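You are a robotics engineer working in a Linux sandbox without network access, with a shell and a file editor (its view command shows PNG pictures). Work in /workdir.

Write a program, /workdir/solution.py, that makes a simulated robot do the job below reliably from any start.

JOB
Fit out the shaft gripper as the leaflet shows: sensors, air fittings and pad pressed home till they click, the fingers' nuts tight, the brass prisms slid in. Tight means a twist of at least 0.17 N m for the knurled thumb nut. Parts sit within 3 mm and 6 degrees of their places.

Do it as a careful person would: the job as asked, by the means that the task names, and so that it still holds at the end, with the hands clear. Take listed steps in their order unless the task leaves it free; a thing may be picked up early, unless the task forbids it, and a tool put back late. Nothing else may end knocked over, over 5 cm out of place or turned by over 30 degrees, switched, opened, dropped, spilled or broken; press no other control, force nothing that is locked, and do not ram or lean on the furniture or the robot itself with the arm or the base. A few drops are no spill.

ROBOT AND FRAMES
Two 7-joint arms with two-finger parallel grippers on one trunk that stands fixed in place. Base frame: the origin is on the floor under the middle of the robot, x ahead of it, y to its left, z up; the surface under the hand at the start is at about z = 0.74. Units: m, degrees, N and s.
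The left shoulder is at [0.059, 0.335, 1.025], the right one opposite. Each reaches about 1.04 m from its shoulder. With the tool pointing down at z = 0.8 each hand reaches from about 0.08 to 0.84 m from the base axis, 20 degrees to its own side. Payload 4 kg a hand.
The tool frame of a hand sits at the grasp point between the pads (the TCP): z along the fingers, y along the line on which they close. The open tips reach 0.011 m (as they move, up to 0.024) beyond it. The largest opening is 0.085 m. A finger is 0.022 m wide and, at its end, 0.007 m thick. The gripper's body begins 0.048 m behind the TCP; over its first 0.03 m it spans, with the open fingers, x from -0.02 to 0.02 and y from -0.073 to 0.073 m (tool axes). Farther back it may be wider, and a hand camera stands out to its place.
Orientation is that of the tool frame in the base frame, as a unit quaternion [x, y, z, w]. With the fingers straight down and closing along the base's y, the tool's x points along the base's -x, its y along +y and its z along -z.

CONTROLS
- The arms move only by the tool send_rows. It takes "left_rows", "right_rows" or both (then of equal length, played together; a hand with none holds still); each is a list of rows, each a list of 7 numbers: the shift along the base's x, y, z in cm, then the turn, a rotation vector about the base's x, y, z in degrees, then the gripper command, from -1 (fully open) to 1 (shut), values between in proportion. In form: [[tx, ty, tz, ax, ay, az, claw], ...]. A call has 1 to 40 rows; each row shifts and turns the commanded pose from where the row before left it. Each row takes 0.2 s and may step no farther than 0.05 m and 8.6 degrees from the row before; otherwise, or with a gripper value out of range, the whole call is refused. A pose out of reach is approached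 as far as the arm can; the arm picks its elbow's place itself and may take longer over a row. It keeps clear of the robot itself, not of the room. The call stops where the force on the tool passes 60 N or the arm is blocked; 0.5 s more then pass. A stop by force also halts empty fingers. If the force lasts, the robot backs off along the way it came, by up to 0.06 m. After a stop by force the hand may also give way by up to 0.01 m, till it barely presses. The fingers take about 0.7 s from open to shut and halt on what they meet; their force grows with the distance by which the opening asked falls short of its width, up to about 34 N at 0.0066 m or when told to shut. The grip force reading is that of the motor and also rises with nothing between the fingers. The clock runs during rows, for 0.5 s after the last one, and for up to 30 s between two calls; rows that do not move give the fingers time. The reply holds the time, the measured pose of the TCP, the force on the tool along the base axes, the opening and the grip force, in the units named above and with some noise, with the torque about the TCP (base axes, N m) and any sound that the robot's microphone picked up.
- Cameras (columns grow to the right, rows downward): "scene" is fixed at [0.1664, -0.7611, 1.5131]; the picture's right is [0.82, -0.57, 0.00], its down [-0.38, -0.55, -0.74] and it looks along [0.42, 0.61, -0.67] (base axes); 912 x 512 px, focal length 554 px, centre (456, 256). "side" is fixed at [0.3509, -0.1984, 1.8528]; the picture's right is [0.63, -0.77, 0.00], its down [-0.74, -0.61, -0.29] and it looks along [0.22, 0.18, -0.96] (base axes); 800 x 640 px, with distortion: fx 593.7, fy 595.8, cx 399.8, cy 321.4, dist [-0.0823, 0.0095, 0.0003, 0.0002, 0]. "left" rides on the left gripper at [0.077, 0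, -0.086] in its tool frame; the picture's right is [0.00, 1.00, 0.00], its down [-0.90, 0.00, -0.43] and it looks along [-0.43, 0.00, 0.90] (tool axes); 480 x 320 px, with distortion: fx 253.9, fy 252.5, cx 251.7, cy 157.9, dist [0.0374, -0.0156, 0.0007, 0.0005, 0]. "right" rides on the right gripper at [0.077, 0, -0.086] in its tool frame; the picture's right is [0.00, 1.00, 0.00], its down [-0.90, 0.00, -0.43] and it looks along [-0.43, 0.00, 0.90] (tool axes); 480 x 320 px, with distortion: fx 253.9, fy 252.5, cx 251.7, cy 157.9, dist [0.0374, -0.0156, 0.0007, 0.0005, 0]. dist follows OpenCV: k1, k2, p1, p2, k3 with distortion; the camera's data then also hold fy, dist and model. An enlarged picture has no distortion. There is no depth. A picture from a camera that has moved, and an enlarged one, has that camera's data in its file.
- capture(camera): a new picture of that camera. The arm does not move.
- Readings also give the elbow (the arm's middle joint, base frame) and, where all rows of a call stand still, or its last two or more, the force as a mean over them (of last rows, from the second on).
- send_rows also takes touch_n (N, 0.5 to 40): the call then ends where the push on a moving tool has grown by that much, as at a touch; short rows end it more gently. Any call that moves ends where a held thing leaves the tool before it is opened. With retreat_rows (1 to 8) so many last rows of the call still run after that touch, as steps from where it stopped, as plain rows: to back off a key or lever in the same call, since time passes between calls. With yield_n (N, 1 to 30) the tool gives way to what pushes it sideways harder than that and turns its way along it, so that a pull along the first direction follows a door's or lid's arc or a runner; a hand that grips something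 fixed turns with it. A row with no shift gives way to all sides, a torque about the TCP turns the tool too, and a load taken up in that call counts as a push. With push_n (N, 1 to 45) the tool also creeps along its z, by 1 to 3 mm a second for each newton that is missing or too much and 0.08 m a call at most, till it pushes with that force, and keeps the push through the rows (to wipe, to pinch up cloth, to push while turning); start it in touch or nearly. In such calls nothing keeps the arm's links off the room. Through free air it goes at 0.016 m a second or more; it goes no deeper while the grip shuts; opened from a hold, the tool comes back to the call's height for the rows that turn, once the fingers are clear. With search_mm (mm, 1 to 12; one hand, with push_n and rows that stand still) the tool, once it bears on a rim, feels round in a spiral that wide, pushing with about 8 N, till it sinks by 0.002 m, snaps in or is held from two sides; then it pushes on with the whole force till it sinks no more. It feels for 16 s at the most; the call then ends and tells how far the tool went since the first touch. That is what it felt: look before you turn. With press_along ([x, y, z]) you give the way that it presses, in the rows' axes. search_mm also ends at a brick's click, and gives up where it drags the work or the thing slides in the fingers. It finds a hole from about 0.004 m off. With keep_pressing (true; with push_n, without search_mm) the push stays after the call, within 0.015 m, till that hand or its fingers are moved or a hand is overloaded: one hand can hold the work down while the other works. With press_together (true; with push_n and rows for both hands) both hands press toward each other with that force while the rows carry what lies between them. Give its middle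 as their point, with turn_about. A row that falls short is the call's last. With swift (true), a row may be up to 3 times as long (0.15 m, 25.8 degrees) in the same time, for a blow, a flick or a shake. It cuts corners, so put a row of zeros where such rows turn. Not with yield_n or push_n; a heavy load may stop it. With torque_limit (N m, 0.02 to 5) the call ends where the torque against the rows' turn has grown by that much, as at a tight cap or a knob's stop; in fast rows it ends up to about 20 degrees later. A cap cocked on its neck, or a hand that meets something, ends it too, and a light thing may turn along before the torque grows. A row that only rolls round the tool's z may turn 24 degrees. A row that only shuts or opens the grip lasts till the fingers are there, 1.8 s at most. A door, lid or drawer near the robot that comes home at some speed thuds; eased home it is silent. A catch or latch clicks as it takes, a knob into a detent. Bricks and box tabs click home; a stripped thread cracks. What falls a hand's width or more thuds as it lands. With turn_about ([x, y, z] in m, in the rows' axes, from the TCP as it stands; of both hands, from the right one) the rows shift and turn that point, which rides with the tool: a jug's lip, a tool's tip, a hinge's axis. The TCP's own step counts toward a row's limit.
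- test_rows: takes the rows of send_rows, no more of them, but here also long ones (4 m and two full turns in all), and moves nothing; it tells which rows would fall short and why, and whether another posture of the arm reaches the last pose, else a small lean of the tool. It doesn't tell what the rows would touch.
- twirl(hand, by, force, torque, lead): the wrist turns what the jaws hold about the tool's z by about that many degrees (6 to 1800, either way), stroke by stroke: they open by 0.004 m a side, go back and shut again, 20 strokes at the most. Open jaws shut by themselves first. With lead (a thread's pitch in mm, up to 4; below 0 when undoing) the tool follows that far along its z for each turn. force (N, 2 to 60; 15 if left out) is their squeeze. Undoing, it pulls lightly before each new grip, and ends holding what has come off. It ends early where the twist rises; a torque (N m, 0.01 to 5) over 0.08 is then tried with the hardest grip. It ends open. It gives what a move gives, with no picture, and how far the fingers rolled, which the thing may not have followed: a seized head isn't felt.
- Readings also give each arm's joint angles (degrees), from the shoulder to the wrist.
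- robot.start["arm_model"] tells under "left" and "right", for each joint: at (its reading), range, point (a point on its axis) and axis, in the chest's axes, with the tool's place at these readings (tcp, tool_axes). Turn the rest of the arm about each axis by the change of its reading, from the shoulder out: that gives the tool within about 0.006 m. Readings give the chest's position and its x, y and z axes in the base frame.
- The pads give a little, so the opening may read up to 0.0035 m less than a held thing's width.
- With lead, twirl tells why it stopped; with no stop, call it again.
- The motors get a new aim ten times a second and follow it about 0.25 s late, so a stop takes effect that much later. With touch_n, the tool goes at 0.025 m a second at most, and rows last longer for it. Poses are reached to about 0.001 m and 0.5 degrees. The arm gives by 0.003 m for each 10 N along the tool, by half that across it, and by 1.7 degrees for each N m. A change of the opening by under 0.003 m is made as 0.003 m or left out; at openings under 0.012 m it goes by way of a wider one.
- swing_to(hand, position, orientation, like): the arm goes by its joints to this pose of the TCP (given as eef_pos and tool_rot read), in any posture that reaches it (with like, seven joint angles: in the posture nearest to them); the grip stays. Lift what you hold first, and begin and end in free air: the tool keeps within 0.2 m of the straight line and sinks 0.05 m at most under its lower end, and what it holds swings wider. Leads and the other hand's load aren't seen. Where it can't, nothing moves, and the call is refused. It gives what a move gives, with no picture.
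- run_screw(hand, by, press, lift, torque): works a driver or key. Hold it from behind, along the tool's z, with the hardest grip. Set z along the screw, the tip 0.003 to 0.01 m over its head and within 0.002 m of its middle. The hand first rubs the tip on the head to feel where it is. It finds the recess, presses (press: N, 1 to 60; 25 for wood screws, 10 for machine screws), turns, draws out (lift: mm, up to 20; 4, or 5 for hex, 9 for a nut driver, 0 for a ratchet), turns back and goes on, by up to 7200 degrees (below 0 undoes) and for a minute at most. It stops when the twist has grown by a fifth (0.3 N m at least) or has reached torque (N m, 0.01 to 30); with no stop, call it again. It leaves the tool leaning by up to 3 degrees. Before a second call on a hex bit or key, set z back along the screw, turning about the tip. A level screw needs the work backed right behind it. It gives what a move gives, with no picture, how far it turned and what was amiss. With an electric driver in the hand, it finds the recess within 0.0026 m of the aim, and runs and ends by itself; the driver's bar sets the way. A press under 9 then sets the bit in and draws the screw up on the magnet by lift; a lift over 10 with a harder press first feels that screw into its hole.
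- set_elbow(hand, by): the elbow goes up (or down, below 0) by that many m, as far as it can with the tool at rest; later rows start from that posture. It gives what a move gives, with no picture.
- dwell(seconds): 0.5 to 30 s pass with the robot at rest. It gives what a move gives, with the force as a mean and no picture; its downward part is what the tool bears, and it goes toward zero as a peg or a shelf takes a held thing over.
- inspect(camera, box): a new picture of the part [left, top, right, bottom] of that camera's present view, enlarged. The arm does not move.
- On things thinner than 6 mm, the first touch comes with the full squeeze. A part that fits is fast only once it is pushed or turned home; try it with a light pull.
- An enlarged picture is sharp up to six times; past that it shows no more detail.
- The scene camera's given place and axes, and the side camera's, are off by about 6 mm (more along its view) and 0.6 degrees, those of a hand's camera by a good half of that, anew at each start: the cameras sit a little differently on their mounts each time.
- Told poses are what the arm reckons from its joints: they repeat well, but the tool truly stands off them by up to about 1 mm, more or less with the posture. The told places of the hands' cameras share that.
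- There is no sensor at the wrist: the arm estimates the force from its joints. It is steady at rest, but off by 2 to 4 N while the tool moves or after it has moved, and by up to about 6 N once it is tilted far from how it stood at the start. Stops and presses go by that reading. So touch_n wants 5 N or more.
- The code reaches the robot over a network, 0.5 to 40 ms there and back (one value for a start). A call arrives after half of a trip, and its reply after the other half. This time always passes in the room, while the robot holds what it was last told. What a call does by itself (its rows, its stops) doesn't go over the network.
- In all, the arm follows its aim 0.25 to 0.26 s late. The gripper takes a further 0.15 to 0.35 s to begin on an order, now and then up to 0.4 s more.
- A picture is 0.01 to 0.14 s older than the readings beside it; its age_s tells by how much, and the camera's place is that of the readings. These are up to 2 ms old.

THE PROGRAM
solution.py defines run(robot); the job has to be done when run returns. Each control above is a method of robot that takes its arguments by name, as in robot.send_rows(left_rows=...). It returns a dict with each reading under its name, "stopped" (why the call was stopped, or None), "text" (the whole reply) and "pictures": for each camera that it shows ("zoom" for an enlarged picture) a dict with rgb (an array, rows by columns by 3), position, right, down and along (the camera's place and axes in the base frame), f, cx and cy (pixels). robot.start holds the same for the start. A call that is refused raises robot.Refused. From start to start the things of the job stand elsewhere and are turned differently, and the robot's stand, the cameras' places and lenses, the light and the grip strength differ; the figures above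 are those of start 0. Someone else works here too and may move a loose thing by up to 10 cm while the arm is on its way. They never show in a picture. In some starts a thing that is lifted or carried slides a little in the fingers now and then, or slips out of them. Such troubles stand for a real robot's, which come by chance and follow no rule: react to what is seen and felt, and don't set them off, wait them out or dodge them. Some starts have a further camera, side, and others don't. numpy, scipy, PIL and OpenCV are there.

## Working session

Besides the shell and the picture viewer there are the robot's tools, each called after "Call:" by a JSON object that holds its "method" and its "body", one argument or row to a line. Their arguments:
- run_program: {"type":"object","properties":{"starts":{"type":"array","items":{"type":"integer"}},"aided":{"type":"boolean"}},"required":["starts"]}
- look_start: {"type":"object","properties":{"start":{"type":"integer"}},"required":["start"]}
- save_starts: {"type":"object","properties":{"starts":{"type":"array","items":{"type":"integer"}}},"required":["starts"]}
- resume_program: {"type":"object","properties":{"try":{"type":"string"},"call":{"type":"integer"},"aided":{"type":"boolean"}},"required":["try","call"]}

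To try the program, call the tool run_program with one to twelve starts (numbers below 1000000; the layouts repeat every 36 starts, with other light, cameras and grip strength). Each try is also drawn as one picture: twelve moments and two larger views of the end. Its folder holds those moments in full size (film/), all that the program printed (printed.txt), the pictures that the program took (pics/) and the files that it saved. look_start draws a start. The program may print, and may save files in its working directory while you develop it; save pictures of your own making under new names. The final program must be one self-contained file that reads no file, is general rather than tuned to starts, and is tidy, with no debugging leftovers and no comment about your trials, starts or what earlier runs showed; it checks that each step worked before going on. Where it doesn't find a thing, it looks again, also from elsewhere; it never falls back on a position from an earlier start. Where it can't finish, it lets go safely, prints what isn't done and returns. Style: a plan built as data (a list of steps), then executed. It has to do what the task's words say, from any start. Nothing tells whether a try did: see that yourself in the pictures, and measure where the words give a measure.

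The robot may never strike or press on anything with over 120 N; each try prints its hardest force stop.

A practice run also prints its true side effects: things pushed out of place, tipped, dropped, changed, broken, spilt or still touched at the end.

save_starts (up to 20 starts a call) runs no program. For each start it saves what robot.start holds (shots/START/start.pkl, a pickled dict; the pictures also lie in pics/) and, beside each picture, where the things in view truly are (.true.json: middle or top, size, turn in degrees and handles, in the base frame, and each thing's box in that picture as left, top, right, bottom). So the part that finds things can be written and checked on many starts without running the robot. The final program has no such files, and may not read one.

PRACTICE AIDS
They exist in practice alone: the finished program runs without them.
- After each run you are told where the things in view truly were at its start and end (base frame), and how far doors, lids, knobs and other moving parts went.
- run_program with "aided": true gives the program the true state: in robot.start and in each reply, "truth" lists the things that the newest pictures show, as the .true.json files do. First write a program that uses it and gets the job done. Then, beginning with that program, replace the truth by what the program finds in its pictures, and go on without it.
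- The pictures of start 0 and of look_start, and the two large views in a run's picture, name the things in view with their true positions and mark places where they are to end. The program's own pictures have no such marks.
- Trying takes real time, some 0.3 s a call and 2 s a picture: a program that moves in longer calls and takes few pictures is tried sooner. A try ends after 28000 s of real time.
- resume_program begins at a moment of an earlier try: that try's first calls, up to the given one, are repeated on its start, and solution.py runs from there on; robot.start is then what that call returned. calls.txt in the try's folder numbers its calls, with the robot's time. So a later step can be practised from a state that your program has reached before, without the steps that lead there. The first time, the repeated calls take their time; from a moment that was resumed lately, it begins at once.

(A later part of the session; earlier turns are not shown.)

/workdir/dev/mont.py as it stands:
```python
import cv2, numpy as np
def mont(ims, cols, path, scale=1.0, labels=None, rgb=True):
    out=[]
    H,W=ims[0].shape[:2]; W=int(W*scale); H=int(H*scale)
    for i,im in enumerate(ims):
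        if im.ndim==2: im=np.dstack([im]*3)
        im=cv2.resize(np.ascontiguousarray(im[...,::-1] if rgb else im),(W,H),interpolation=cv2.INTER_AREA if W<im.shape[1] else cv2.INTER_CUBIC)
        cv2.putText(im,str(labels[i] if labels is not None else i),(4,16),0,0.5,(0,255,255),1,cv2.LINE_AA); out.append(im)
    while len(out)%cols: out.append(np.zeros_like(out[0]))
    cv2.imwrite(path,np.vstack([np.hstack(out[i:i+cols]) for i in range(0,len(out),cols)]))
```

```bash
cd /workdir && cat src/f_hand.py src/g_plan.py
```

```text
# ---------------------------------------------------------------- one arm with its camera

DOWN = pose(rotvec=(0, 180, 0))
SHOULDER = np.array([0.059, 0.335, 1.025])
ROW_SHIFT, ROW_TURN, MOST_ROWS = 0.04, 8.0, 38
WRIST_LIMIT = 182.0
UPPER_ARM, FOREARM, WRIST_BACK, LONGEST = 0.4208, 0.3143, 0.3095, 0.731


class Trouble(Exception):
    """An attempt at a step did not work out."""


def pointing_down(x, y, z, yaw=0.0):
    """A tool pose with the jaws straight down; at yaw 0 the camera looks away from the robot."""
    return flat(x, y, z, yaw) @ DOWN


def lean_and_yaw(T):
    """Splits a tool pose into a lean from straight down (a rotation vector) and a yaw."""
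    axis = np.cross((0, 0, -1), T[:3, 2])
    lean = unit(axis) * np.degrees(np.arctan2(norm(axis), -T[2, 2]))
    return lean, yaw_of(pose(rotvec=-lean) @ T @ DOWN)


class Hand:
    def __init__(self, robot, name):
        self.robot, self.name = robot, name
        self.side = 1 if name == "left" else -1
        self.shoulder = SHOULDER * (1, self.side, 1)
        self.lens = robot.capture(camera=name)["pictures"][name]
        self.mount_error = np.eye(4)
        self.claw = -1.0
        self.sounds = []
        self.read(robot.start)

    def read(self, reply):
        self.pose = pose(reply[self.name + "_eef_pos"])
        self.pose[:3, :3] = Rotation.from_quat(reply[self.name + "_tool_rot"]).as_matrix()
        self.opening = reply[self.name + "_opening"]
        self.force = np.array(reply[self.name + "_wrist_force"])
        self.wrist = reply[self.name + "_joint angles"][6]
        if reply.get("heard"):
            self.sounds.append(str(reply["heard"]))
        return reply

    @property
    def camera_in_tool(self):
        return CAMERA_MOUNT @ self.mount_error

    # -- moving

    def send(self, steps, **options):
        """Plays steps of (shift in m, turn in degrees) with the present grip."""
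        rows = [[float(v) for v in (*(np.array(s[:3]) * 100), *s[3:], self.claw)] for s in steps]
        return self.read(self.robot.send_rows(**{self.name + "_rows": rows}, **options))

    def hold_still(self, rows=2, **options):
        return self.send([np.zeros(6)] * rows, **options)

    def bearing(self, T):
        x, y, _ = apply(T, (0, 0, -WRIST_BACK)) - self.shoulder
        return self.side * np.degrees(np.arctan2(y, x))

    def stretch(self, T):
        """The distance from the shoulder to the wrist at a pose."""
        return norm(apply(T, (0, 0, -WRIST_BACK)) - self.shoulder)

    def effort(self, tools, lift):
        """How awkward each of an array of tool poses is; infinite where it, or a lift from it, is out of reach."""
        along, up = tools[..., :3, 2], np.array([0, 0, 1.0])
        to_wrist = tools[..., :3, 3] - WRIST_BACK * along - self.shoulder
        span, way = np.linalg.norm(to_wrist, axis=-1), unit(to_wrist)
        stretch = np.maximum(span, np.linalg.norm(to_wrist + lift * up, axis=-1))
        cosine = np.clip((FOREARM ** 2 + span ** 2 - UPPER_ARM ** 2) / (2 * FOREARM * span), -1, 1)[..., None]
        forearm = cosine * way - np.sqrt(1 - cosine ** 2) * unit(up - way * way[..., 2:])
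        bend = np.degrees(np.arccos(np.clip((forearm * along).sum(-1), -1, 1)))
        roll = np.degrees(np.arctan2((forearm * tools[..., :3, 1]).sum(-1), (forearm * tools[..., :3, 0]).sum(-1)))
        roll = np.abs(wrap(self.side * roll + 8))
        lean = np.degrees(np.arccos(np.clip(-along[..., 2], -1, 1)))
        cost = (0.25 * lean + 15 * ramp(stretch, LONGEST - 0.016, LONGEST) ** 2 + roll / 90 + 30 * ramp(roll, 145, 170)
                + 30 * ramp(bend, 30, 15) + 30 * ramp(bend, 104, 112))
        level = np.abs(tools[..., 2, 1]) < 0.2
        return np.where((stretch < LONGEST) & (span > 0.27) & (lean < 52) & (bend < 112) & level, cost, np.inf)

    def drawn_in(self, T):
        """The pose, shifted toward the shoulder as far as it takes to be in reach."""
        to_wrist = apply(T, (0, 0, -WRIST_BACK)) - self.shoulder
        excess = norm(to_wrist[:2]) - np.sqrt(max(LONGEST ** 2 - to_wrist[2] ** 2, 0.01))
        return shifted(T, -max(excess, 0) * unit(to_wrist * (1, 1, 0)))

    def viewpoint(self, point, distance, yaw):
        """A pose that points at a point from a distance, leaning no more than the reach asks for."""
        T = pointing_down(*point[:2], point[2] + distance, yaw)
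        axis = unit(np.cross(point - self.shoulder, (0, 0, 1)))
        leans = (turned(T, axis * lean, point) for lean in range(0, 60, 2))
        return next((L for L in leans if self.stretch(L) < LONGEST - 0.015), self.drawn_in(T))

    def path(self, goals, pace):
        """For each goal, the poses that lead to it, turning the way round that the last joint allows."""
        legs, here, wrist = [], self.pose, self.wrist
        for goal in goals:
            (lean0, yaw0), (lean1, yaw1) = lean_and_yaw(here), lean_and_yaw(goal)
            wrist += self.bearing(goal) - self.bearing(here)
            turn = min((wrap(yaw1 - yaw0) + k * 360 for k in (-1, 0, 1)),
                       key=lambda t: abs(t) + 30 * max(abs(wrist - self.side * t) - WRIST_LIMIT, 0))
            wrist = np.clip(wrist - self.side * turn, -175, 175)
            start, way = here[:3, 3], goal[:3, 3] - here[:3, 3]
            n = int(np.ceil(max(norm(way) / pace, np.hypot(turn, norm(lean1 - lean0)) / ROW_TURN) - 1e-4))
            legs.append([turned(pointing_down(*(start + s * way), yaw0 + s * turn), lean0 + s * (lean1 - lean0))
                         for s in np.linspace(0, 1, n + 1)])
            here = goal
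        return legs

    def steps_through(self, goals, pace):
        steps = []
        for leg in self.path(goals, pace):
            for here, there in zip(leg, leg[1:]):
                step = np.r_[there[:3, 3] - here[:3, 3], turn_between(here, there)]
                pieces = int(norm(step[3:]) / 8.5) + 1
                steps += [step / pieces] * pieces
        return steps

    def move(self, *goals, pace=ROW_SHIFT):
        steps = self.steps_through(goals, pace)
        while steps:
            now, steps = steps[:MOST_ROWS], steps[MOST_ROWS:]
            reply = self.send(now + ([] if steps else [np.zeros(6)] * 2))
            if reply["stopped"]:
                raise Trouble(f"the {self.name} arm stopped: {reply['stopped']}")

    def feel(self, goal, touch=6.0):
        """Goes straight toward a goal until something is touched; tells how far short of it the tool is, m."""
        self.send(self.steps_through([goal], 0.005)[:MOST_ROWS] or [np.zeros(6)], touch_n=touch)
        return self.pose[2, 3] - goal[2, 3]

    def press(self, force, deepest, free):
        """Pushes straight down, giving way sideways, till the force or the depth is reached, and lets up again.

        free is the force reading in free air. Tells whether anything clicked.
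        """
        start, sent, heard = self.pose[:3, 3], np.zeros(3), len(self.sounds)
        inward = unit((self.shoulder - start) * (1, 1, 0))
        for _ in range(30):
            felt = self.force - free
            if felt[2] > (min(force, 10) if len(self.sounds) > heard else force) or self.pose[2, 3] < deepest:
                break
            down = 2.5 * MM * ramp(norm(felt[:2]), 5, 2)
            step = np.r_[np.clip(felt[:2] * 0.2 * MM, -MM, MM), -down] + 0.12 * down * inward
            self.send([np.r_[step, 0, 0, 0]])
            sent += step
            note("press", np.round(sent * 1000, 1), np.round((self.pose[:3, 3] - start) * 1000, 1), self.force - free, self.sounds[heard:])
        self.send([np.r_[self.pose[:3, 3] - start - sent, 0, 0, 0] / 3] * 3)
        return any(word in sound for sound in self.sounds[heard:] for word in ("snap", "click"))

    def miss(self, goal):
        return norm(goal[:3, 3] - self.pose[:3, 3]), norm(turn_between(self.pose, goal))

    def set_opening(self, opening):
        self.claw = float(np.clip(1 - 2 * opening / WIDEST, -1, 1))
        return self.hold_still(1)

    # -- looking

    def look(self, points=None, margin=0.0):
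        """A picture enlarged round points of the base frame; with none, the whole view."""
        height, width = self.lens["rgb"].shape[:2]
        size = np.array([width, height], float)
        middle, half = size / 2, size / 2
        if points is not None:
            seen = apply(inverse(self.pose @ self.camera_in_tool), np.atleast_2d(points))
            depth = np.maximum(seen[:, 2:], 0.03)
            pixels = self.lens["f"] * seen[:, :2] / depth + (self.lens["cx"], self.lens["cy"])
            rim = self.lens["f"] * margin / depth
            low, high = (pixels - rim).min(0), (pixels + rim).max(0)
            half = size / 2 * np.clip(((high - low) / size).max(), 1 / 6, 1)
            middle = np.clip((low + high) / 2, half, size - half)
        frame = [int(round(v)) for v in (*(middle - half), *(middle + half))]
        picture = self.robot.inspect(camera=self.name, box=frame)["pictures"]["zoom"]
        return View(picture, self.pose, self.camera_in_tool, self.opening)


# ---------------------------------------------------------------- the plan

@dataclass(frozen=True)
class Grip:
    """A way to hold a part (mm): the point between the pads, the width there and how far the tips reach past it."""
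    at: tuple
    width: float
    beyond: float
    yaw: float = 0.0
    cost: float = 0.0


@dataclass(frozen=True, eq=False)
class Kind:
    name: str
    shape: Shape
    colour: str
    patch: float        # the least area of that colour that it shows, m^2
    grips: tuple
    alike: tuple        # the turns that leave it as it was
    lead_in: float      # how far above its seat it meets its pin, socket or slot, mm
    fastening: str      # "click", "screw" or "rest"

    @property
    def round(self):
        return len(self.alike) > 2


@dataclass(frozen=True, eq=False)
class Step:
    kind: Kind
    place: str
    seat: np.ndarray    # the part's pose in the body's frame


ROUND = tuple(all_round(np.eye(4), 15))
FLIPPED = pose((0, 0, 36 * MM), (180, 0, 0))

PADS = Kind("pad", PAD, "red", 1e-4, (Grip((0, 0, 15), 24, 9), Grip((0, 0, 21), 24, 8, cost=5)), ROUND, 15, "click")
SENSORS = Kind("sensor", SENSOR, "orange", 4e-5, (Grip((0, 0, 39), 12, 14), Grip((0, 0, 43), 12, 9, cost=5)), ROUND, 18.5, "click")
VALVES = Kind("throttle valve", VALVE, "blue", 6e-5, (Grip((0, 0, 14), 19, 9), Grip((0, 0, 18), 19, 7, cost=5)), ROUND, 12, "click")
SILENCERS = Kind("silencer", SILENCER, "brown", 1e-4, (Grip((0, 0, 28), 17, 10), Grip((0, 0, 30), 17, 8, cost=3)), ROUND, 12, "click")
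FINGERS = Kind("finger", FINGER, "metal", 2e-4, (Grip((29, 0, 56), 29.6, 12), Grip((28.8, 0, 54), 20, 10, 90)),
               (np.eye(4),), 22, "rest")
NUTS = Kind("thumb nut", NUT, "black", 2e-4, (Grip((0, 0, 20), 24.6, 4),), ROUND, 10, "screw")
PRISMS = Kind("prism", PRISM, "brass", 2.5e-4, (Grip((10.5, 0, 28), 29.6, 9),), (np.eye(4), FLIPPED), 36, "rest")


def on_body(x, y, z, yaw=0.0):
    return flat(x * MM, y * MM, z * MM, yaw)


SIDES = {"left": 1, "right": -1}
SLIDES = {f"{row} {side}": on_body(x, y * 71.0, SLIDE_TOP, -90 * y)
          for row, x in (("back", ROW), ("front", -ROW)) for side, y in SIDES.items()}

PLAN = [
    Step(PADS, "on the middle pin", on_body(0, 0, DECK_TOP)),
    *(Step(SENSORS, f"in the {side} socket", on_body(0, y * SOCKET, 56)) for side, y in SIDES.items()),
    *(Step(VALVES, f"on the inner {side} nipple", on_body(NIPPLE, y * 25, MANIFOLD_TOP)) for side, y in SIDES.items()),
    *(Step(SILENCERS, f"on the outer {side} nipple", on_body(NIPPLE, y * 75, MANIFOLD_TOP)) for side, y in SIDES.items()),
    *(Step(FINGERS, f"on the {name} slide", slide) for name, slide in SLIDES.items()),
    *(Step(NUTS, f"on the {name} stud", slide @ on_body(-22, 0, 12.1)) for name, slide in SLIDES.items()),
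    *(Step(PRISMS, f"in the {name} finger", slide @ on_body(41.4, 0, 36.2)) for name, slide in SLIDES.items()),
]
KINDS = list(dict.fromkeys(step.kind for step in PLAN))
```

```bash
cd /workdir && cat src/h_bench.py src/i_look.py
```

```text
# ---------------------------------------------------------------- what stands on the bench, and the room round it

@dataclass(eq=False)
class Thing:
    kind: Kind
    pose: np.ndarray
    score: float = 1.0

    @property
    def middle(self):
        return apply(self.pose, self.kind.shape.middle)


MAP_FROM, MAP_SIZE, COARSE = np.array([0.1, -0.8]), (1100, 1600), 4
MARGINS = (1, 3, 6, 12)
CRAMPED = (25.0, 8.0, 2.0, 0.0)


def coarse_grid():
    cells = np.stack(np.meshgrid(*[np.arange(COARSE / 2, n, COARSE) for n in MAP_SIZE], indexing="ij"), axis=-1)
    return np.dstack([MAP_FROM + cells * MM, np.full(cells.shape[:2], TABLE_Z)])


def bare_and_foreign(views, known):
    """Which cells of the bench were seen bare, and how high whatever else stands there is taken to be."""
    grid = coarse_grid()
    bare, other = np.zeros((2, *grid.shape[:2]), bool)
    for view in views:
        pixels = view.project(grid)
        seen = view.inside(pixels) & (lookup(np.float32(view.covered(known)), pixels) < 0.01)
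        green = lookup(np.float32(colour_maps(view)["green"]), pixels) > 0.4
        bare |= seen & green
        other |= seen & ~green
    foreign = cv2.morphologyEx(np.uint8(other & ~bare), cv2.MORPH_OPEN, np.ones((3, 3)))
    inward = cv2.distanceTransform(foreign, cv2.DIST_L2, 5) * COARSE * MM
    return bare, np.minimum(0.033 + 1.8 * inward, 0.28) * foreign


class Room:
    """The heights of things over the bench, cell by cell of 1 mm, also widened by each of the MARGINS."""

    def __init__(self, foreign, things):
        heights = cv2.resize(np.float32(foreign), None, fx=COARSE, fy=COARSE, interpolation=cv2.INTER_NEAREST)
        own = np.zeros_like(heights)
        for corners in sorted((apply(T, s.corners) for shape, T in things for s in shape.solids),
                              key=lambda c: c[:, 2].max()):
            outline = cv2.convexHull(np.round((corners[:, :2] - MAP_FROM)[:, ::-1] / MM).astype(np.int32))
            cv2.fillConvexPoly(own, outline, float(corners[:, 2].max() - TABLE_Z))
        self.heights = grown = np.maximum(heights, own)
        self.widened = []
        for margin in range(1, MARGINS[-1] + 1):
            grown = cv2.dilate(grown, cv2.getStructuringElement(cv2.MORPH_CROSS if margin % 2 else cv2.MORPH_RECT, (3, 3)))
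            if margin in MARGINS:
                self.widened.append(grown + np.where(grown > 0, min(margin, 3), 1).astype(np.float32) * MM)

    @staticmethod
    def _depth(heights, points):
        cells = np.clip(np.round((points[:, :2] - MAP_FROM) / MM).astype(int), 0, np.array(MAP_SIZE) - 1)
        return float((TABLE_Z + heights[cells[:, 0], cells[:, 1]] - points[:, 2]).max())

    def blocks(self, points):
        return self._depth(self.heights, points) > 0

    def lift_needed(self, points):
        return self._depth(self.widened[-1], points)

    def cost(self, points):
        """Nothing where the points are well clear, more the tighter it is, infinite where they would touch."""
        cost = np.inf
        for heights, cramped in zip(self.widened, CRAMPED):
            if self._depth(heights, points) > 0:
                break
            cost = cramped
        return cost


# ---------------------------------------------------------------- choosing a hand and a grasp

PICK_GAP, RELEASE_GAP = 0.010, 0.006
LOOK_HEIGHT = 0.05


@dataclass
class Grasp:
    tool: np.ndarray    # in the part's frame
    width: float
    cost: float


@cache
def grasps_of(kind):
    """Each grip of a kind, with the hand pitched to any angle about the line on which the jaws close."""
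    return [Grasp(on_body(*grip.at, grip.yaw + flip) @ pose(rotvec=(0, 180 + pitch, 0))
                  @ pose((0, 0, grip.beyond * MM - tip_depth(grip.width * MM))), grip.width * MM, grip.cost)
            for grip in kind.grips for flip in (0, 180) for pitch in range(-180, 180, 5)]


@dataclass
class Transfer:
    cost: float
    hand: Hand = None
    thing: Thing = None
    grasp: Grasp = None
    start: np.ndarray = None
    goal: np.ndarray = None


def cheapest(costs, extra, limit):
    """The index with the least costs[i] + extra(i) under a limit, and that sum; extra is asked as seldom as can be."""
    best = None
    for i in np.argsort(costs):
        if costs[i] >= limit:
            break
        cost = costs[i] + extra(i)
        if cost < limit:
            best, limit = i, cost
    return best, np.inf if best is None else limit


def plan_transfer(hand, thing, goals, lead_in, room, limit=np.inf):
    """The easiest way for a hand to take a thing and put it at one of the goals."""
    grasps = grasps_of(thing.kind)
    tools = np.array([g.tool for g in grasps])[:, None]
    starts, goals = thing.pose @ np.array(thing.kind.alike), np.array(goals)
    picks, puts = starts @ tools, goals @ tools
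    pick_effort, put_effort = hand.effort(picks, LOOK_HEIGHT), 1.5 * hand.effort(puts, lead_in + 0.006)
    best = Transfer(limit)
    least = pick_effort.min(1) + put_effort.min(1) + [g.cost for g in grasps]
    for g in np.argsort(least):
        if least[g] >= best.cost:
            break
        grasp = grasps[g]

        def at_pick(i):
            eye = (raised(picks[g, i], LOOK_HEIGHT) @ CAMERA_MOUNT)[:3, 3]
            return (room.cost(apply(picks[g, i], hand_outline(grasp.width + PICK_GAP)))
                    + 12 * room.blocks(np.linspace(thing.middle, eye, 40)[3:]))

        def at_put(i):
            return room.cost(apply(puts[g, i], hand_outline(grasp.width + RELEASE_GAP)))

        j, put = cheapest(put_effort[g], at_put, best.cost - grasp.cost - pick_effort[g].min())
        i, pick = cheapest(pick_effort[g], at_pick, best.cost - grasp.cost - put if j is not None else -1)
        if i is not None:
            best = Transfer(grasp.cost + pick + put, hand, thing, grasp, starts[i], goals[j])
    return best if best.hand else Transfer(np.inf)


# ---------------------------------------------------------------- looking over the bench

STATIONS = [(0.42, 0.12, 1.06, 0), (0.68, 0.12, 1.02, 0), (0.68, 0.45, 1.02, 10), (0.40, 0.45, 1.06, 15)]
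SURE = 0.62


class Workplace:
    """The two hands and what they have seen: the body, the loose parts and all that is in the way."""

    def __init__(self, robot):
        self.hands = [Hand(robot, name) for name in SIDES]
        self.body = None
        self.body_for = {}      # the body's pose as each arm reckons it
        self.holder = None
        self.loose, self.fitted, self.overviews = [], [], []
        self.bare, self.foreign = bare_and_foreign([], [])

    def standing(self, but=None):
        """All known things, as (shape, pose)."""
        things = [(shape, T) for shape, T in ((BODY, self.body), (HOLDER, self.holder)) if T is not None]
        things += [(step.kind.shape, self.body @ step.seat) for step in self.fitted]
        return things + [(thing.kind.shape, thing.pose) for thing in self.loose if thing is not but]

    def room(self, but=None):
        return Room(self.foreign, self.standing(but))

    def stations(self, hand):
        return [pointing_down(x, y * hand.side, z, yaw * hand.side) for x, y, z, yaw in STATIONS]

    def park(self, hand):
        if hand.miss(self.stations(hand)[-1])[0] > 0.03:
            self.travel(hand, self.stations(hand)[-1])

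    def use(self, hand):
        """Gets the other hand out of this one's way."""
        self.park(self.hands[hand is self.hands[0]])
        self.body = self.body_for.get(hand, self.body)

    def travel(self, hand, goal, load=(), descend=True):
        """Goes up, across and down to a goal, with the hand and the points of its load above all that is known."""
        points = np.vstack([hand_outline(round(hand.opening, 3)), np.reshape(load, (-1, 3))])
        room, start = self.room(), hand.pose
        tallest = max(apply(T, shape.corners)[:, 2].max() for shape, T in self.standing())
        level = max(max(T[2, 3], tallest + 0.018 - (points @ T[2, :3]).min()) for T in (start, goal))
        for _ in range(3):
            ends = [hand.drawn_in(raised(T, level - T[2, 3])) for T in (start, goal)]
            lift = 0.01 + max(room.lift_needed(apply(T, points)) for T in hand.path(ends, 0.015)[1])
            if lift < 0.002:
                break
            level += lift
        near = [hand.drawn_in(raised(T, min(0.04, level - T[2, 3]))) for T in (start, goal)]
        hand.move(near[0], *ends, *([near[1], goal] if descend else []))

    # -- the body and the cameras

    def find_body(self):
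        for hand, station in [(h, None) for h in self.hands] + [(h, s) for h in self.hands for s in self.stations(h)]:
            if station is not None:
                self.use(hand)
                hand.move(station)
            view = hand.look()
            score, T = spot_body(view)
            found = max((refine([view], BODY, T @ flat(0, 0, 0, yaw), (0.01, 0.01, 0.004, 0.3, 0.3, 4), (6, 4, 3, 2, 1.5))
                         for yaw in (0, 180)), key=lambda f: f.score)
            if score > 0.4 and found.score > 0.6 and view.inside(view.project(apply(found.pose, BODY.corners))).all():
                self.body = flat(*found.pose[:2, 3], TABLE_Z, yaw_of(found.pose))
                return
        raise Trouble("the gripper's body was not found")

    def calibrate(self, hand):
        """Finds how a camera sits on its hand, and where the body is for that hand, from the jaws and the body."""
        self.use(hand)
        of_body, of_jaws = [], []
        for yaw, opening in ((25, 0.06), (115, 0.025)):
            self.travel(hand, hand.viewpoint(apply(self.body, (0, 0, DECK_TOP * MM)), 0.17, yaw * hand.side))
            hand.set_opening(opening)
            of_body.append(hand.look(apply(self.body, BODY.corners), 0.01))
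            of_jaws.append(hand.look(np.vstack([apply(hand.pose @ T, JAW.corners) for T in jaw_poses(opening)]), 0.01))
            of_jaws[-1].covers = []
        jaws = [(view, T) for view in of_jaws for T in jaw_poses(view.opening)]

        def error(x):
            return pose(x[:3], x[3:6])

        def body(x):
            return self.body @ pose(x[6:9], x[9:12])

        def jaws_in_camera(x):
            return [inverse(CAMERA_MOUNT @ error(x)) @ T for _, T in jaws]

        def all_in_camera(x):
            return jaws_in_camera(x) + [inverse(v.tool @ CAMERA_MOUNT @ error(x)) @ body(x) for v in of_body]

        sigma = [0.004] * 3 + [0.4] * 3 + [0.01, 0.01, 0.001, 0.05, 0.05, 1.0]
        sightings = [(view, JAW, ()) for view, _ in jaws]
        x, _ = fit_edges(sightings, jaws_in_camera, sigma, (10, 6, 4, 2, 1))
        x, matches = fit_edges(sightings + [(v, BODY, ()) for v in of_body], all_in_camera, sigma, (8, 5, 3, 2, 1, 0.6, 0.5), x)
        note("CAL", hand.name, np.round(x * np.tile([1000] * 3 + [1] * 3, 2), 2), [round(m.support(), 2) for m in matches])
        hand.mount_error = error(x)
        self.body = self.body_for[hand] = flat(*body(x)[:3, 3], yaw_of(body(x)))

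    # -- the loose parts

    def identify(self, hand, shape, place, attitudes, but=None):
        view = hand.look(place, 2 * shape.radius)
        return recognise(view, shape, attitudes, place, 0.9 * shape.radius, self.standing(but))

    def scan(self, hand):
        """Adds the parts that a hand sees from where it is."""
        view = hand.look()
        self.overviews.append(view)

        def places(colour, shape, patch):
            for place in blobs(view, colour, TABLE_Z + shape.middle[2], patch, 25 * patch, self.standing()):
                x, y, _ = apply(inverse(self.body), place)
                if abs(x) < 0.42 and abs(y) < 0.6 and view.inside(view.project(place), 20):
                    yield place

        for place in places("wood", HOLDER, 2e-3) if self.holder is None else ():
            found = self.identify(hand, HOLDER, place, all_round(flat(0, 0, TABLE_Z), 6)[:30])
            note("   holder", np.round(found.pose[:3, 3], 3), round(found.score, 2))
            if found.score > SURE:
                self.holder = found.pose
                self.loose += [Thing(SENSORS, found.pose @ on_body(x, 0, 8)) for x in (-28, 28)]
                break
        for kind in (FINGERS, PRISMS, PADS, VALVES, SILENCERS, NUTS):
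            for place in places(kind.colour, kind.shape, kind.patch):
                found = self.identify(hand, kind.shape, place, all_round(flat(0, 0, TABLE_Z), 360 if kind.round else 7.5))
                note("  ", kind.name, np.round(found.pose[:3, 3], 3), round(found.score, 2))
                thing = Thing(kind, found.pose, found.score)
                if found.score > SURE and all(norm(thing.middle - other.middle) > 0.015 for other in self.loose):
                    self.loose.append(thing)

    def survey(self):
        self.find_body()
        for hand in self.hands:
            self.calibrate(hand)
            hand.set_opening(WIDEST)
            for station in self.stations(hand):
                self.travel(hand, station)
                self.scan(hand)
        self.bare, self.foreign = bare_and_foreign(self.overviews, self.standing())
```

```bash
cd /workdir && cat src/j_job.py dev/hook.py dev/t5.py dev/lib.py
```

```text
# ---------------------------------------------------------------- carrying out the steps

@dataclass
class Load:
    """A part between the jaws."""
    hand: Hand
    kind: Kind
    in_tool: np.ndarray
    width: float

    @property
    def pose(self):
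        return self.hand.pose @ self.in_tool

    def tool_for(self, T):
        return T @ inverse(self.in_tool)


class Fitter(Workplace):
    def choose(self, step):
        best = Transfer(np.inf)
        for thing in [t for t in self.loose if t.kind is step.kind]:
            room = self.room(but=thing)
            for hand in self.hands:
                goals = [self.body @ step.seat @ turn for turn in step.kind.alike]
                move = plan_transfer(hand, thing, goals, step.kind.lead_in * MM, room, best.cost)
                best = move if move.hand else best
        return best

    def take(self, move):
        hand, thing, grasp, shape = move.hand, move.thing, move.grasp, move.thing.kind.shape
        note("take", hand.name, "cost", round(move.cost), "lean", round(180 - tilt_of(grasp.tool)), grasp.width, thing.pose[:3, 3])
        self.use(hand)
        hand.claw = 1 - 2 * (grasp.width + PICK_GAP) / WIDEST
        self.travel(hand, hand.drawn_in(raised(move.start @ grasp.tool, LOOK_HEIGHT)))
        view = hand.look(apply(move.start, shape.corners), 0.008)
        found = refine([view], shape, move.start, ON_BENCH, (4, 2, 1, 0.6, 0.4), self.standing(but=thing))
        note("pre", view.n, round(found.score, 2), delta(move.start, found.pose))
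        self.loose.remove(thing)
        if found.score < 0.5:
            raise Trouble("the part is no longer there")
        tool = found.pose @ grasp.tool
        hand.move(raised(tool, LOOK_HEIGHT - 0.01))
        if hand.feel(tool) > 0.002:
            raise Trouble("the jaws met something on the way down")
        hand.set_opening(0)
        if abs(hand.opening - grasp.width) > 0.003:
            raise Trouble("the jaws did not close on the part")
        off = inverse(hand.pose) @ tool
        load = Load(hand, thing.kind, pose(off[:3, 3] * (1, 0, 1), turn_between(np.eye(4), off) * (0, 1, 0)) @ inverse(grasp.tool), grasp.width)
        self.watch(load, "shut")
        return load

    def watch(self, load, tag):
        hand, shape = load.hand, load.kind.shape
        view = hand.look(apply(load.pose, shape.corners), 0.008)
        stay = refine([view], shape, load.pose, (0.0003, 0.0002, 0.0001, 0.1, 0.1, 0.1), (0.7, 0.5, 0.4), self.standing(), hand.pose)
        free = refine([view], shape, load.pose, (0.002, 0.0002, 0.002, 0.1, 3, 0.1), (3, 2, 1, 0.6, 0.4), self.standing(), hand.pose)
        note(tag, view.n, round(stay.score, 2), delta(load.pose, stay.pose)[:3], round(free.score, 2), delta(load.pose, free.pose), hand.opening)
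        keep("held", view.n, load.kind.name, load.in_tool)
        if free.score > stay.score + 0.2 and free.score > 0.55:
            load.in_tool = inverse(hand.pose) @ free.pose
        elif stay.score > 0.55:
            load.in_tool = inverse(hand.pose) @ stay.pose

    def sight_body(self, load, point, margin, sigma, reaches):
        view = load.hand.look(point, margin)
        found = refine([view], BODY, self.body, sigma, reaches, self.standing()[1:] + [(load.kind.shape, load.pose)])
        note("body", view.n, round(found.score, 2), delta(self.body, found.pose))
        if found.score < 0.45:
            raise Trouble("the body is no longer where it was")
        moved = found.pose @ inverse(self.body)
        self.body_for = {hand: moved @ T for hand, T in self.body_for.items()}
        self.body = found.pose

    def seat(self, load, step, in_body):
        hand, kind, lead_in = load.hand, load.kind, load.kind.lead_in * MM

        def tool(height):
            return raised(load.tool_for(self.body @ in_body), height)

        self.travel(hand, tool(lead_in + 0.015), apply(load.in_tool, kind.shape.samples[:, :3]), descend=False)
        self.watch(load, "high")
        self.sight_body(load, (self.body @ in_body)[:3, 3], 0.09, (0.003, 0.003, 1e-5, 1e-3, 1e-3, 1), (5, 3, 2, 1, 0.6))
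        hand.move(hand.drawn_in(tool(lead_in + 0.015)), tool(lead_in + 0.004))
        self.watch(load, "hover")
        self.sight_body(load, (self.body @ in_body)[:3, 3], 0.05, (0.001, 0.001, 1e-5, 1e-3, 1e-3, 0.1), (1.5, 1, 0.6, 0.4))
        hand.move(tool(lead_in + 0.002))
        free = hand.force
        note("miss", wdelta(tool(lead_in + 0.002), hand.pose), free)
        short = hand.feel(tool(-0.004)) - 0.004
        note("at", wdelta(tool(0), hand.pose), hand.force)
        if kind.fastening == "click":
            clicked = hand.press(30, tool(-0.005)[2, 3], free)
            note("pressed", clicked, wdelta(tool(0), hand.pose), hand.force)
        elif kind.fastening == "rest" and short > 0.001:
            hand.press(12, tool(-0.002)[2, 3], free)
            note("pressed", wdelta(tool(0), hand.pose), hand.force)
        elif kind.fastening == "screw":
            for _ in range(4):
                reply = hand.read(hand.robot.twirl(hand=hand.name, by=720, force=15, torque=0.25, lead=2.0))
                note("twirl", wdelta(tool(0), hand.pose), hand.force, hand.opening, [l for l in reply["text"].split("\n") if not l.startswith(("left", "right", "chest"))], hand.wrist)
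                self.check(hand, step)
                if reply["stopped"]:
                    break
        hand.set_opening(load.width + RELEASE_GAP)
        hand.move(hand.drawn_in(raised(hand.pose, 0.035)))
        return self.check(hand, step)

    def check(self, hand, step):
        goal, shape = self.body @ step.seat, step.kind.shape
        view = hand.look(apply(goal, shape.corners), 0.012)
        found = max((refine([view], shape, raised(goal, dz), (0.0003, 0.0003, 0.004, 0.3, 0.3, 0.3), (3, 2, 1, 0.6, 0.4), self.standing())
                     for dz in (0, 0.004, 0.008)), key=lambda f: f.score)
        note("check", view.n, round(found.score, 2), delta(goal, found.pose), hand.sounds[-3:])
        return found.score > 0.45

    def fit(self, step):
        note("STEP", step.kind.name, step.place)
        move = self.choose(step)
        if not move.hand:
            raise Trouble("no part of this kind is in reach")
        in_body = inverse(self.body) @ move.goal
        try:
            if self.seat(self.take(move), step, in_body):
                self.fitted.append(step)
        except Trouble:
            move.hand.look()
            move.hand.set_opening(move.grasp.width + PICK_GAP)
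            move.hand.move(move.hand.drawn_in(raised(move.hand.pose, 0.08)))
            move.hand.look()
            raise

# ---- dev hooks
import pickle, time, traceback, sys
np.set_printoptions(suppress=True,linewidth=200,precision=3)
LOG=[]; KEPT=[]; SNAPS=[]; CALLS=[]; NOW=[0.]
def note(*a): print(f'[{len(CALLS)} {NOW[0]:.0f}s p{len(LOG)}]',*a,flush=True)
def keep(*a): KEPT.append(a)
class Spy:
    def __init__(s,r): s._r=r
    def __getattr__(s,n):
        f=getattr(s._r,n)
        if n in('start','Refused'): return f
        def g(**k):
            r=f(**k); NOW[0]=r.get('time_s',NOW[0]); CALLS.append((n,k,{a:b for a,b in r.items() if a not in('pictures','text')}))
            if r.get('heard'): note('HEARD',r['heard'])
            if r.get('stopped') and 'as much as was asked' not in r['stopped']: note('STOPPED',r['stopped'][:150])
            return r
        return g
_look=Hand.look
def look(self,*a,**k):
    v=_look(self,*a,**k); v.n=len(LOG)
    LOG.append((self.name,dict(f=v.f,cx=v.centre[0]+.5,cy=v.centre[1]+.5),v.tool,v.opening,self.camera_in_tool)); return v
Hand.look=look
def state(W):
    return dict(call=len(CALLS),pic=len(LOG),body=W.body,body_for={h.name:b for h,b in W.body_for.items()},holder=W.holder,loose=[(t.kind.name,t.pose,t.score) for t in W.loose],
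        fitted=[PLAN.index(s) for s in W.fitted],bare=W.bare,foreign=W.foreign,mount={h.name:h.mount_error for h in W.hands})
def dump(W):
    SNAPS.append(state(W)); pickle.dump((LOG,SNAPS[-1],SNAPS,KEPT,CALLS),open('log.pkl','wb'))
def restore(W,path,i=None):
    d=pickle.load(open(path,'rb')); st=d[1] if i is None else d[2][i]
    K={k.name:k for k in KINDS}
    W.body=st['body']; W.holder=st['holder']; W.bare,W.foreign=st['bare'],st['foreign']
    W.loose=[Thing(K[n],T,s) for n,T,s in st['loose']]; W.fitted=[PLAN[i] for i in st['fitted']]
    for h in W.hands: h.mount_error=st['mount'][h.name]; W.body_for[h]=st['body_for'][h.name]
def delta(A,B): 
    D=inverse(A)@B; return np.round(np.r_[D[:3,3]*1000,Rotation.from_matrix(D[:3,:3]).as_rotvec(degrees=True)],1)+0
def wdelta(A,B): return np.round(np.r_[(B[:3,3]-A[:3,3])*1000,turn_between(A,B)],1)+0
def run(robot):
    W=Fitter(Spy(robot))
    try:
        W.survey(); dump(W)
        note('FOUND',[(k.name,sum(t.kind is k for t in W.loose)) for k in KINDS])
        for i,step in enumerate(PLAN):
            if i>=11 and PLAN[7+(i-7)%4] not in W.fitted: continue
            if step.kind is NUTS and any(s.kind is NUTS for s in W.fitted): continue
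            try: W.fit(step)
            except Trouble as e: note('TROUBLE',e)
            dump(W)
    except Exception: traceback.print_exc(file=sys.stdout)
    dump(W); print(' '*3000)
import os
os.environ['OMP_NUM_THREADS']=os.environ['OPENBLAS_NUM_THREADS']='1'
import pickle, time, glob, json, sys
exec(compile(''.join(open(f).read() for f in sorted(glob.glob('/workdir/src/[a-y]_*.py'))),'all','exec'))
from mont import mont
np.set_printoptions(suppress=True,linewidth=200,precision=3)
def draw(view,items,scale=1,covers=()):
    im=np.ascontiguousarray(view.rgb.astype(np.uint8)); im=cv2.resize(im,None,fx=scale,fy=scale,interpolation=cv2.INTER_CUBIC)
    for shape,T in items:
        s=shape.edges_seen_from(apply(inverse(T),view.camera[:3,3])); P=apply(T,s[:,:3]); P=P[view.unhidden(P,covers)]; p=(view.project(P)+.5)*scale-.5
        for u,v in np.round(p).astype(int):
            if 0<=u<im.shape[1] and 0<=v<im.shape[0]: im[v,u]=(255,0,255)
    return im
def truth(s):
    seen={}
    for f in glob.glob(f'/workdir/shots/{s}/pics/*.true.json'):
        for t in json.load(open(f))['things']: seen[(t['name'],tuple(t['centre']))]=t
    return list(seen.values())
def note(*a): print(*a)
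def keep(*a): pass
def delta(A,B): 
    D=inverse(A)@B; return np.round(np.r_[D[:3,3]*1000,Rotation.from_matrix(D[:3,:3]).as_rotvec(degrees=True)],1)+0
def wdelta(A,B): return np.round(np.r_[(B[:3,3]-A[:3,3])*1000,turn_between(A,B)],1)+0
KN={k.name:k for k in KINDS}
class Run:
    def __init__(s,r):
        s.d=glob.glob(f'/workdir/runs/{r}')[0]; s.LOG,_,s.SNAPS,s.KEPT,s.CALLS=pickle.load(open(s.d+'/log.pkl','rb'))
        s.fs=sorted(glob.glob(s.d+'/pics/*_zoom.png'),key=lambda f:int(os.path.basename(f).split('_')[0]))
    def view(s,n):
        h,p,tool,op,cam=s.LOG[n]; return View(dict(p,rgb=cv2.imread(s.fs[n])[...,::-1].copy()),tool,cam,op)
```

```bash
cd /workdir && cat dev/t_plan.py dev/sh.py dev/blk.py dev/calls.py dev/brief.py dev/t_held.py dev/mont.py; ls runs/013_start2 runs/013_start2/film; ls shots | head -50 | tr '\n' ' '; du -sh runs; df -h /workdir | tail -1
```

```text
from lib import *
Bs=pickle.load(open('bodies.pkl','rb'))
class R:
    start=pickle.load(open('../shots/0/start.pkl','rb'))
    capture=lambda camera:R.start
H=[Hand(R,n) for n in('left','right')]
KN={'finger':FINGERS,'nut':NUTS,'insert':PRISMS,'sensor':SENSORS,'valve':VALVES,'silencer':SILENCERS}
print(len(hand_outline(.03)))
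for s in map(int,sys.argv[1:]):
    t0=time.time()
    B=flat(*Bs[s][:2,3],.74); loose=[Thing(KN[t['name'].split()[-1]],flat(*t['centre'][:2],.748 if 'sensor' in t['name'] else .74,t['yaw'])) for t in truth(s)]
    g=coarse_grid()-B[:3,3]; f=np.uint8(((g[...,0]>.17)&(abs(g[...,1]+.04)<.21))|(g[...,0]>.39)|((g[...,1]<-.51)&(abs(g[...,0])<.1)))
    foreign=np.minimum(.033+1.8*cv2.distanceTransform(f,cv2.DIST_L2,5)*.004,.28)*f
    fixed=[(BODY,B)]; out=[]
    for st in PLAN:
        best=Transfer(np.inf); goals=[B@st.seat@a for a in st.kind.alike]
        for th in [t for t in loose if t.kind is st.kind]:
            room=Room(foreign,fixed+[(t.kind.shape,t.pose) for t in loose if t is not th])
            for h in H:
                p=plan_transfer(h,th,goals,st.kind.lead_in*MM,room,best.cost)
                if p.hand: best=p
        room=Room(foreign,fixed)
        easy=min((plan_transfer(h,Thing(st.kind,flat(.42,0,.74,y)),goals,st.kind.lead_in*MM,room) for h in H for y in(0,90,180,270)),key=lambda p:p.cost)
        d=lambda p:f'{p.hand.name[0]}{p.cost:.0f}/{180-tilt_of(p.grasp.tool):.0f}' if p.hand else '--'
        out.append(st.kind.name.split()[-1][:3]+':'+d(best)+(f'[{d(easy)}]' if best.cost>easy.cost+12 or not easy.hand else ''))
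        c=[t for t in loose if t.kind is st.kind]
        if c: loose.remove(best.thing or c[0])
        fixed.append((st.kind.shape,B@st.seat))
    print(s,round(time.time()-t0),' '.join(out))
import sys,glob,cv2,numpy as np,os
# sh.py run n n n ... : montage of the program's n-th pictures
ns=[]
for a in sys.argv[1:]:
    if '_' in a: fs=sorted(glob.glob(f'/workdir/runs/{a}/pics/*_zoom.png'),key=lambda f:int(os.path.basename(f).split('_')[0]))
    else: ns.append((a,fs[int(a)]))
pass; cols=3 if len(ns)!=4 and len(ns)>2 else min(2,len(ns)); cols=4 if len(ns)>9 else cols; w=1200//cols if cols>1 else 800; h=w*2//3
ims=[]
for n,f in ns:
    im=cv2.resize(cv2.imread(f),(w,h),interpolation=cv2.INTER_AREA); cv2.putText(im,str(n),(4,18),0,.6,(255,0,255),2); ims.append(im)
while len(ims)%cols: ims.append(ims[0]*0)
cv2.imwrite('/workdir/v/a.png',np.vstack([np.hstack(ims[i:i+cols]) for i in range(0,len(ims),cols)]))
import re,sys,glob
# blk.py run:pic ... prints the step's block that holds this picture
for a in sys.argv[1:]:
    r,n=a.split(':'); t=open(glob.glob(f'/workdir/runs/{r}')[0]+'/printed.txt').read(); print('==',a)
    for blk in t.split('STEP ')[1:]:
        ps=[int(p) for p in re.findall(r's p(\d+)\]',blk)]
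        if ps and ps[0]<=int(n)<ps[-1]:
            for l in blk.strip().split('\n')[:-1]:
                l=re.sub(r' +',' ',l); l=re.sub(r'^\[(\d+) \d+s p\d+\]',r'\1',l).replace('[ ','[').replace(' ]',']'); print(l[:170])
import pickle,sys,glob,numpy as np
np.set_printoptions(suppress=True,linewidth=200,precision=3)
for a in sys.argv[1:]:
    r,i,j=a.split(':'); C=pickle.load(open(glob.glob(f'/workdir/runs/{r}')[0]+'/log.pkl','rb'))[4]; print('==',a)
    for n in range(int(i),int(j)+1):
        f,k,rep=C[n-1]
        if f in('inspect','capture'): continue
        h=k.get('hand') or ('left' if 'left_rows' in k else 'right'); rows=np.array(k.get(h+'_rows',np.zeros((0,7))))
        if f=='test_rows': print(n,f,rep); continue
        print(n,len(rows),np.round(rows.sum(0)[:6],1).tolist(),rep[h+'_eef_pos'],np.round(rep[h+'_joint angles']).astype(int).tolist(),rep[h+'_wrist_force'],{a:str(b)[:110] for a,b in rep.items() if b and not a.startswith(('left_','right_','chest','time'))and 'allow' not in a})
import re,sys,glob
for d in sorted(glob.glob(f'/workdir/runs/{sys.argv[1]}')):
    t=open(d+'/printed.txt').read(); out=[]
    for blk in t.split('STEP ')[1:]:
        name=blk.split(' on ')[0].split(' in ')[0].split()[-1][:3]
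        g=lambda tag:(re.findall(r'\] '+tag+r' (\d+) ([\d.]+)',blk) or [('','')])[-1]
        ck=re.findall(r'check (\d+) ([\d.]+) \[\s*(\S+)\s+(\S+)\s+(\S+)',blk)
        out.append(f"{name}{g('pre')[0]}({g('pre')[1][1:]} {g('shut')[1][1:]} {g('high')[1][1:]} {g('hover')[1][1:]})"+('S' if 'HEARD snap' in blk else '')+(f"{ck[-1][1][1:]}z{ck[-1][4]}" if ck else ''))
    print(d[-8:],' '.join(out))
from lib import *
from collections import defaultdict
res=defaultdict(list); ims=[]
for r in (2,5,9,12):
    R=Run(f'013_start{r}')
    for i,(_,n,k,T) in enumerate(R.KEPT):
        v=R.view(n); sh=KN[k].shape; P=v.tool@T
        sc=[refine([v],sh,raised(P,-d*MM),(.0003,.0002,.001,.1,.1,.1),(.8,.5,.4),(),v.tool) for d in range(0,13,2)]
        s=np.array([f.score for f in sc]); res[k].append(s[0]-s[2:].max())
        if s[1:].max()>s[0]+.03: print(r,n,k,s.round(2),wdelta(P,sc[s.argmax()].pose))
        if k in('sensor','thumb nut') and i%3==2 and r in(5,9): ims.append(draw(v,[(sh,P)],1))
for k in res: print(k,np.percentile(res[k],[0,5,50]).round(2))
mont(ims[:6],3,'../v/a.png',.9)
import cv2, numpy as np
def mont(ims, cols, path, scale=1.0, labels=None, rgb=True):
    out=[]
    H,W=ims[0].shape[:2]; W=int(W*scale); H=int(H*scale)
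    for i,im in enumerate(ims):
        if im.ndim==2: im=np.dstack([im]*3)
        im=cv2.resize(np.ascontiguousarray(im[...,::-1] if rgb else im),(W,H),interpolation=cv2.INTER_AREA if W<im.shape[1] else cv2.INTER_CUBIC)
        cv2.putText(im,str(labels[i] if labels is not None else i),(4,16),0,0.5,(0,255,255),1,cv2.LINE_AA); out.append(im)
    while len(out)%cols: out.append(np.zeros_like(out[0]))
    cv2.imwrite(path,np.vstack([np.hstack(out[i:i+cols]) for i in range(0,len(out),cols)]))
runs/013_start2:
calls.txt
film
film.png
log.pkl
pics
printed.txt
solution.py

runs/013_start2/film:
00_0s.png
01_33s.png
02_57s.png
03_89s.png
04_117s.png
05_146s.png
06_186s.png
07_235s.png
08_292s.png
09_387s.png
10_558s.png
11_705s.png
0 1 10 11 12 13 14 15 16 17 18 19 2 20 21 22 23 24 25 26 27 28 29 3 30 31 32 33 34 35 4 5 6 7 8 9 841M	runs
/dev/vda        252G  2.4G   79G   3% /
```

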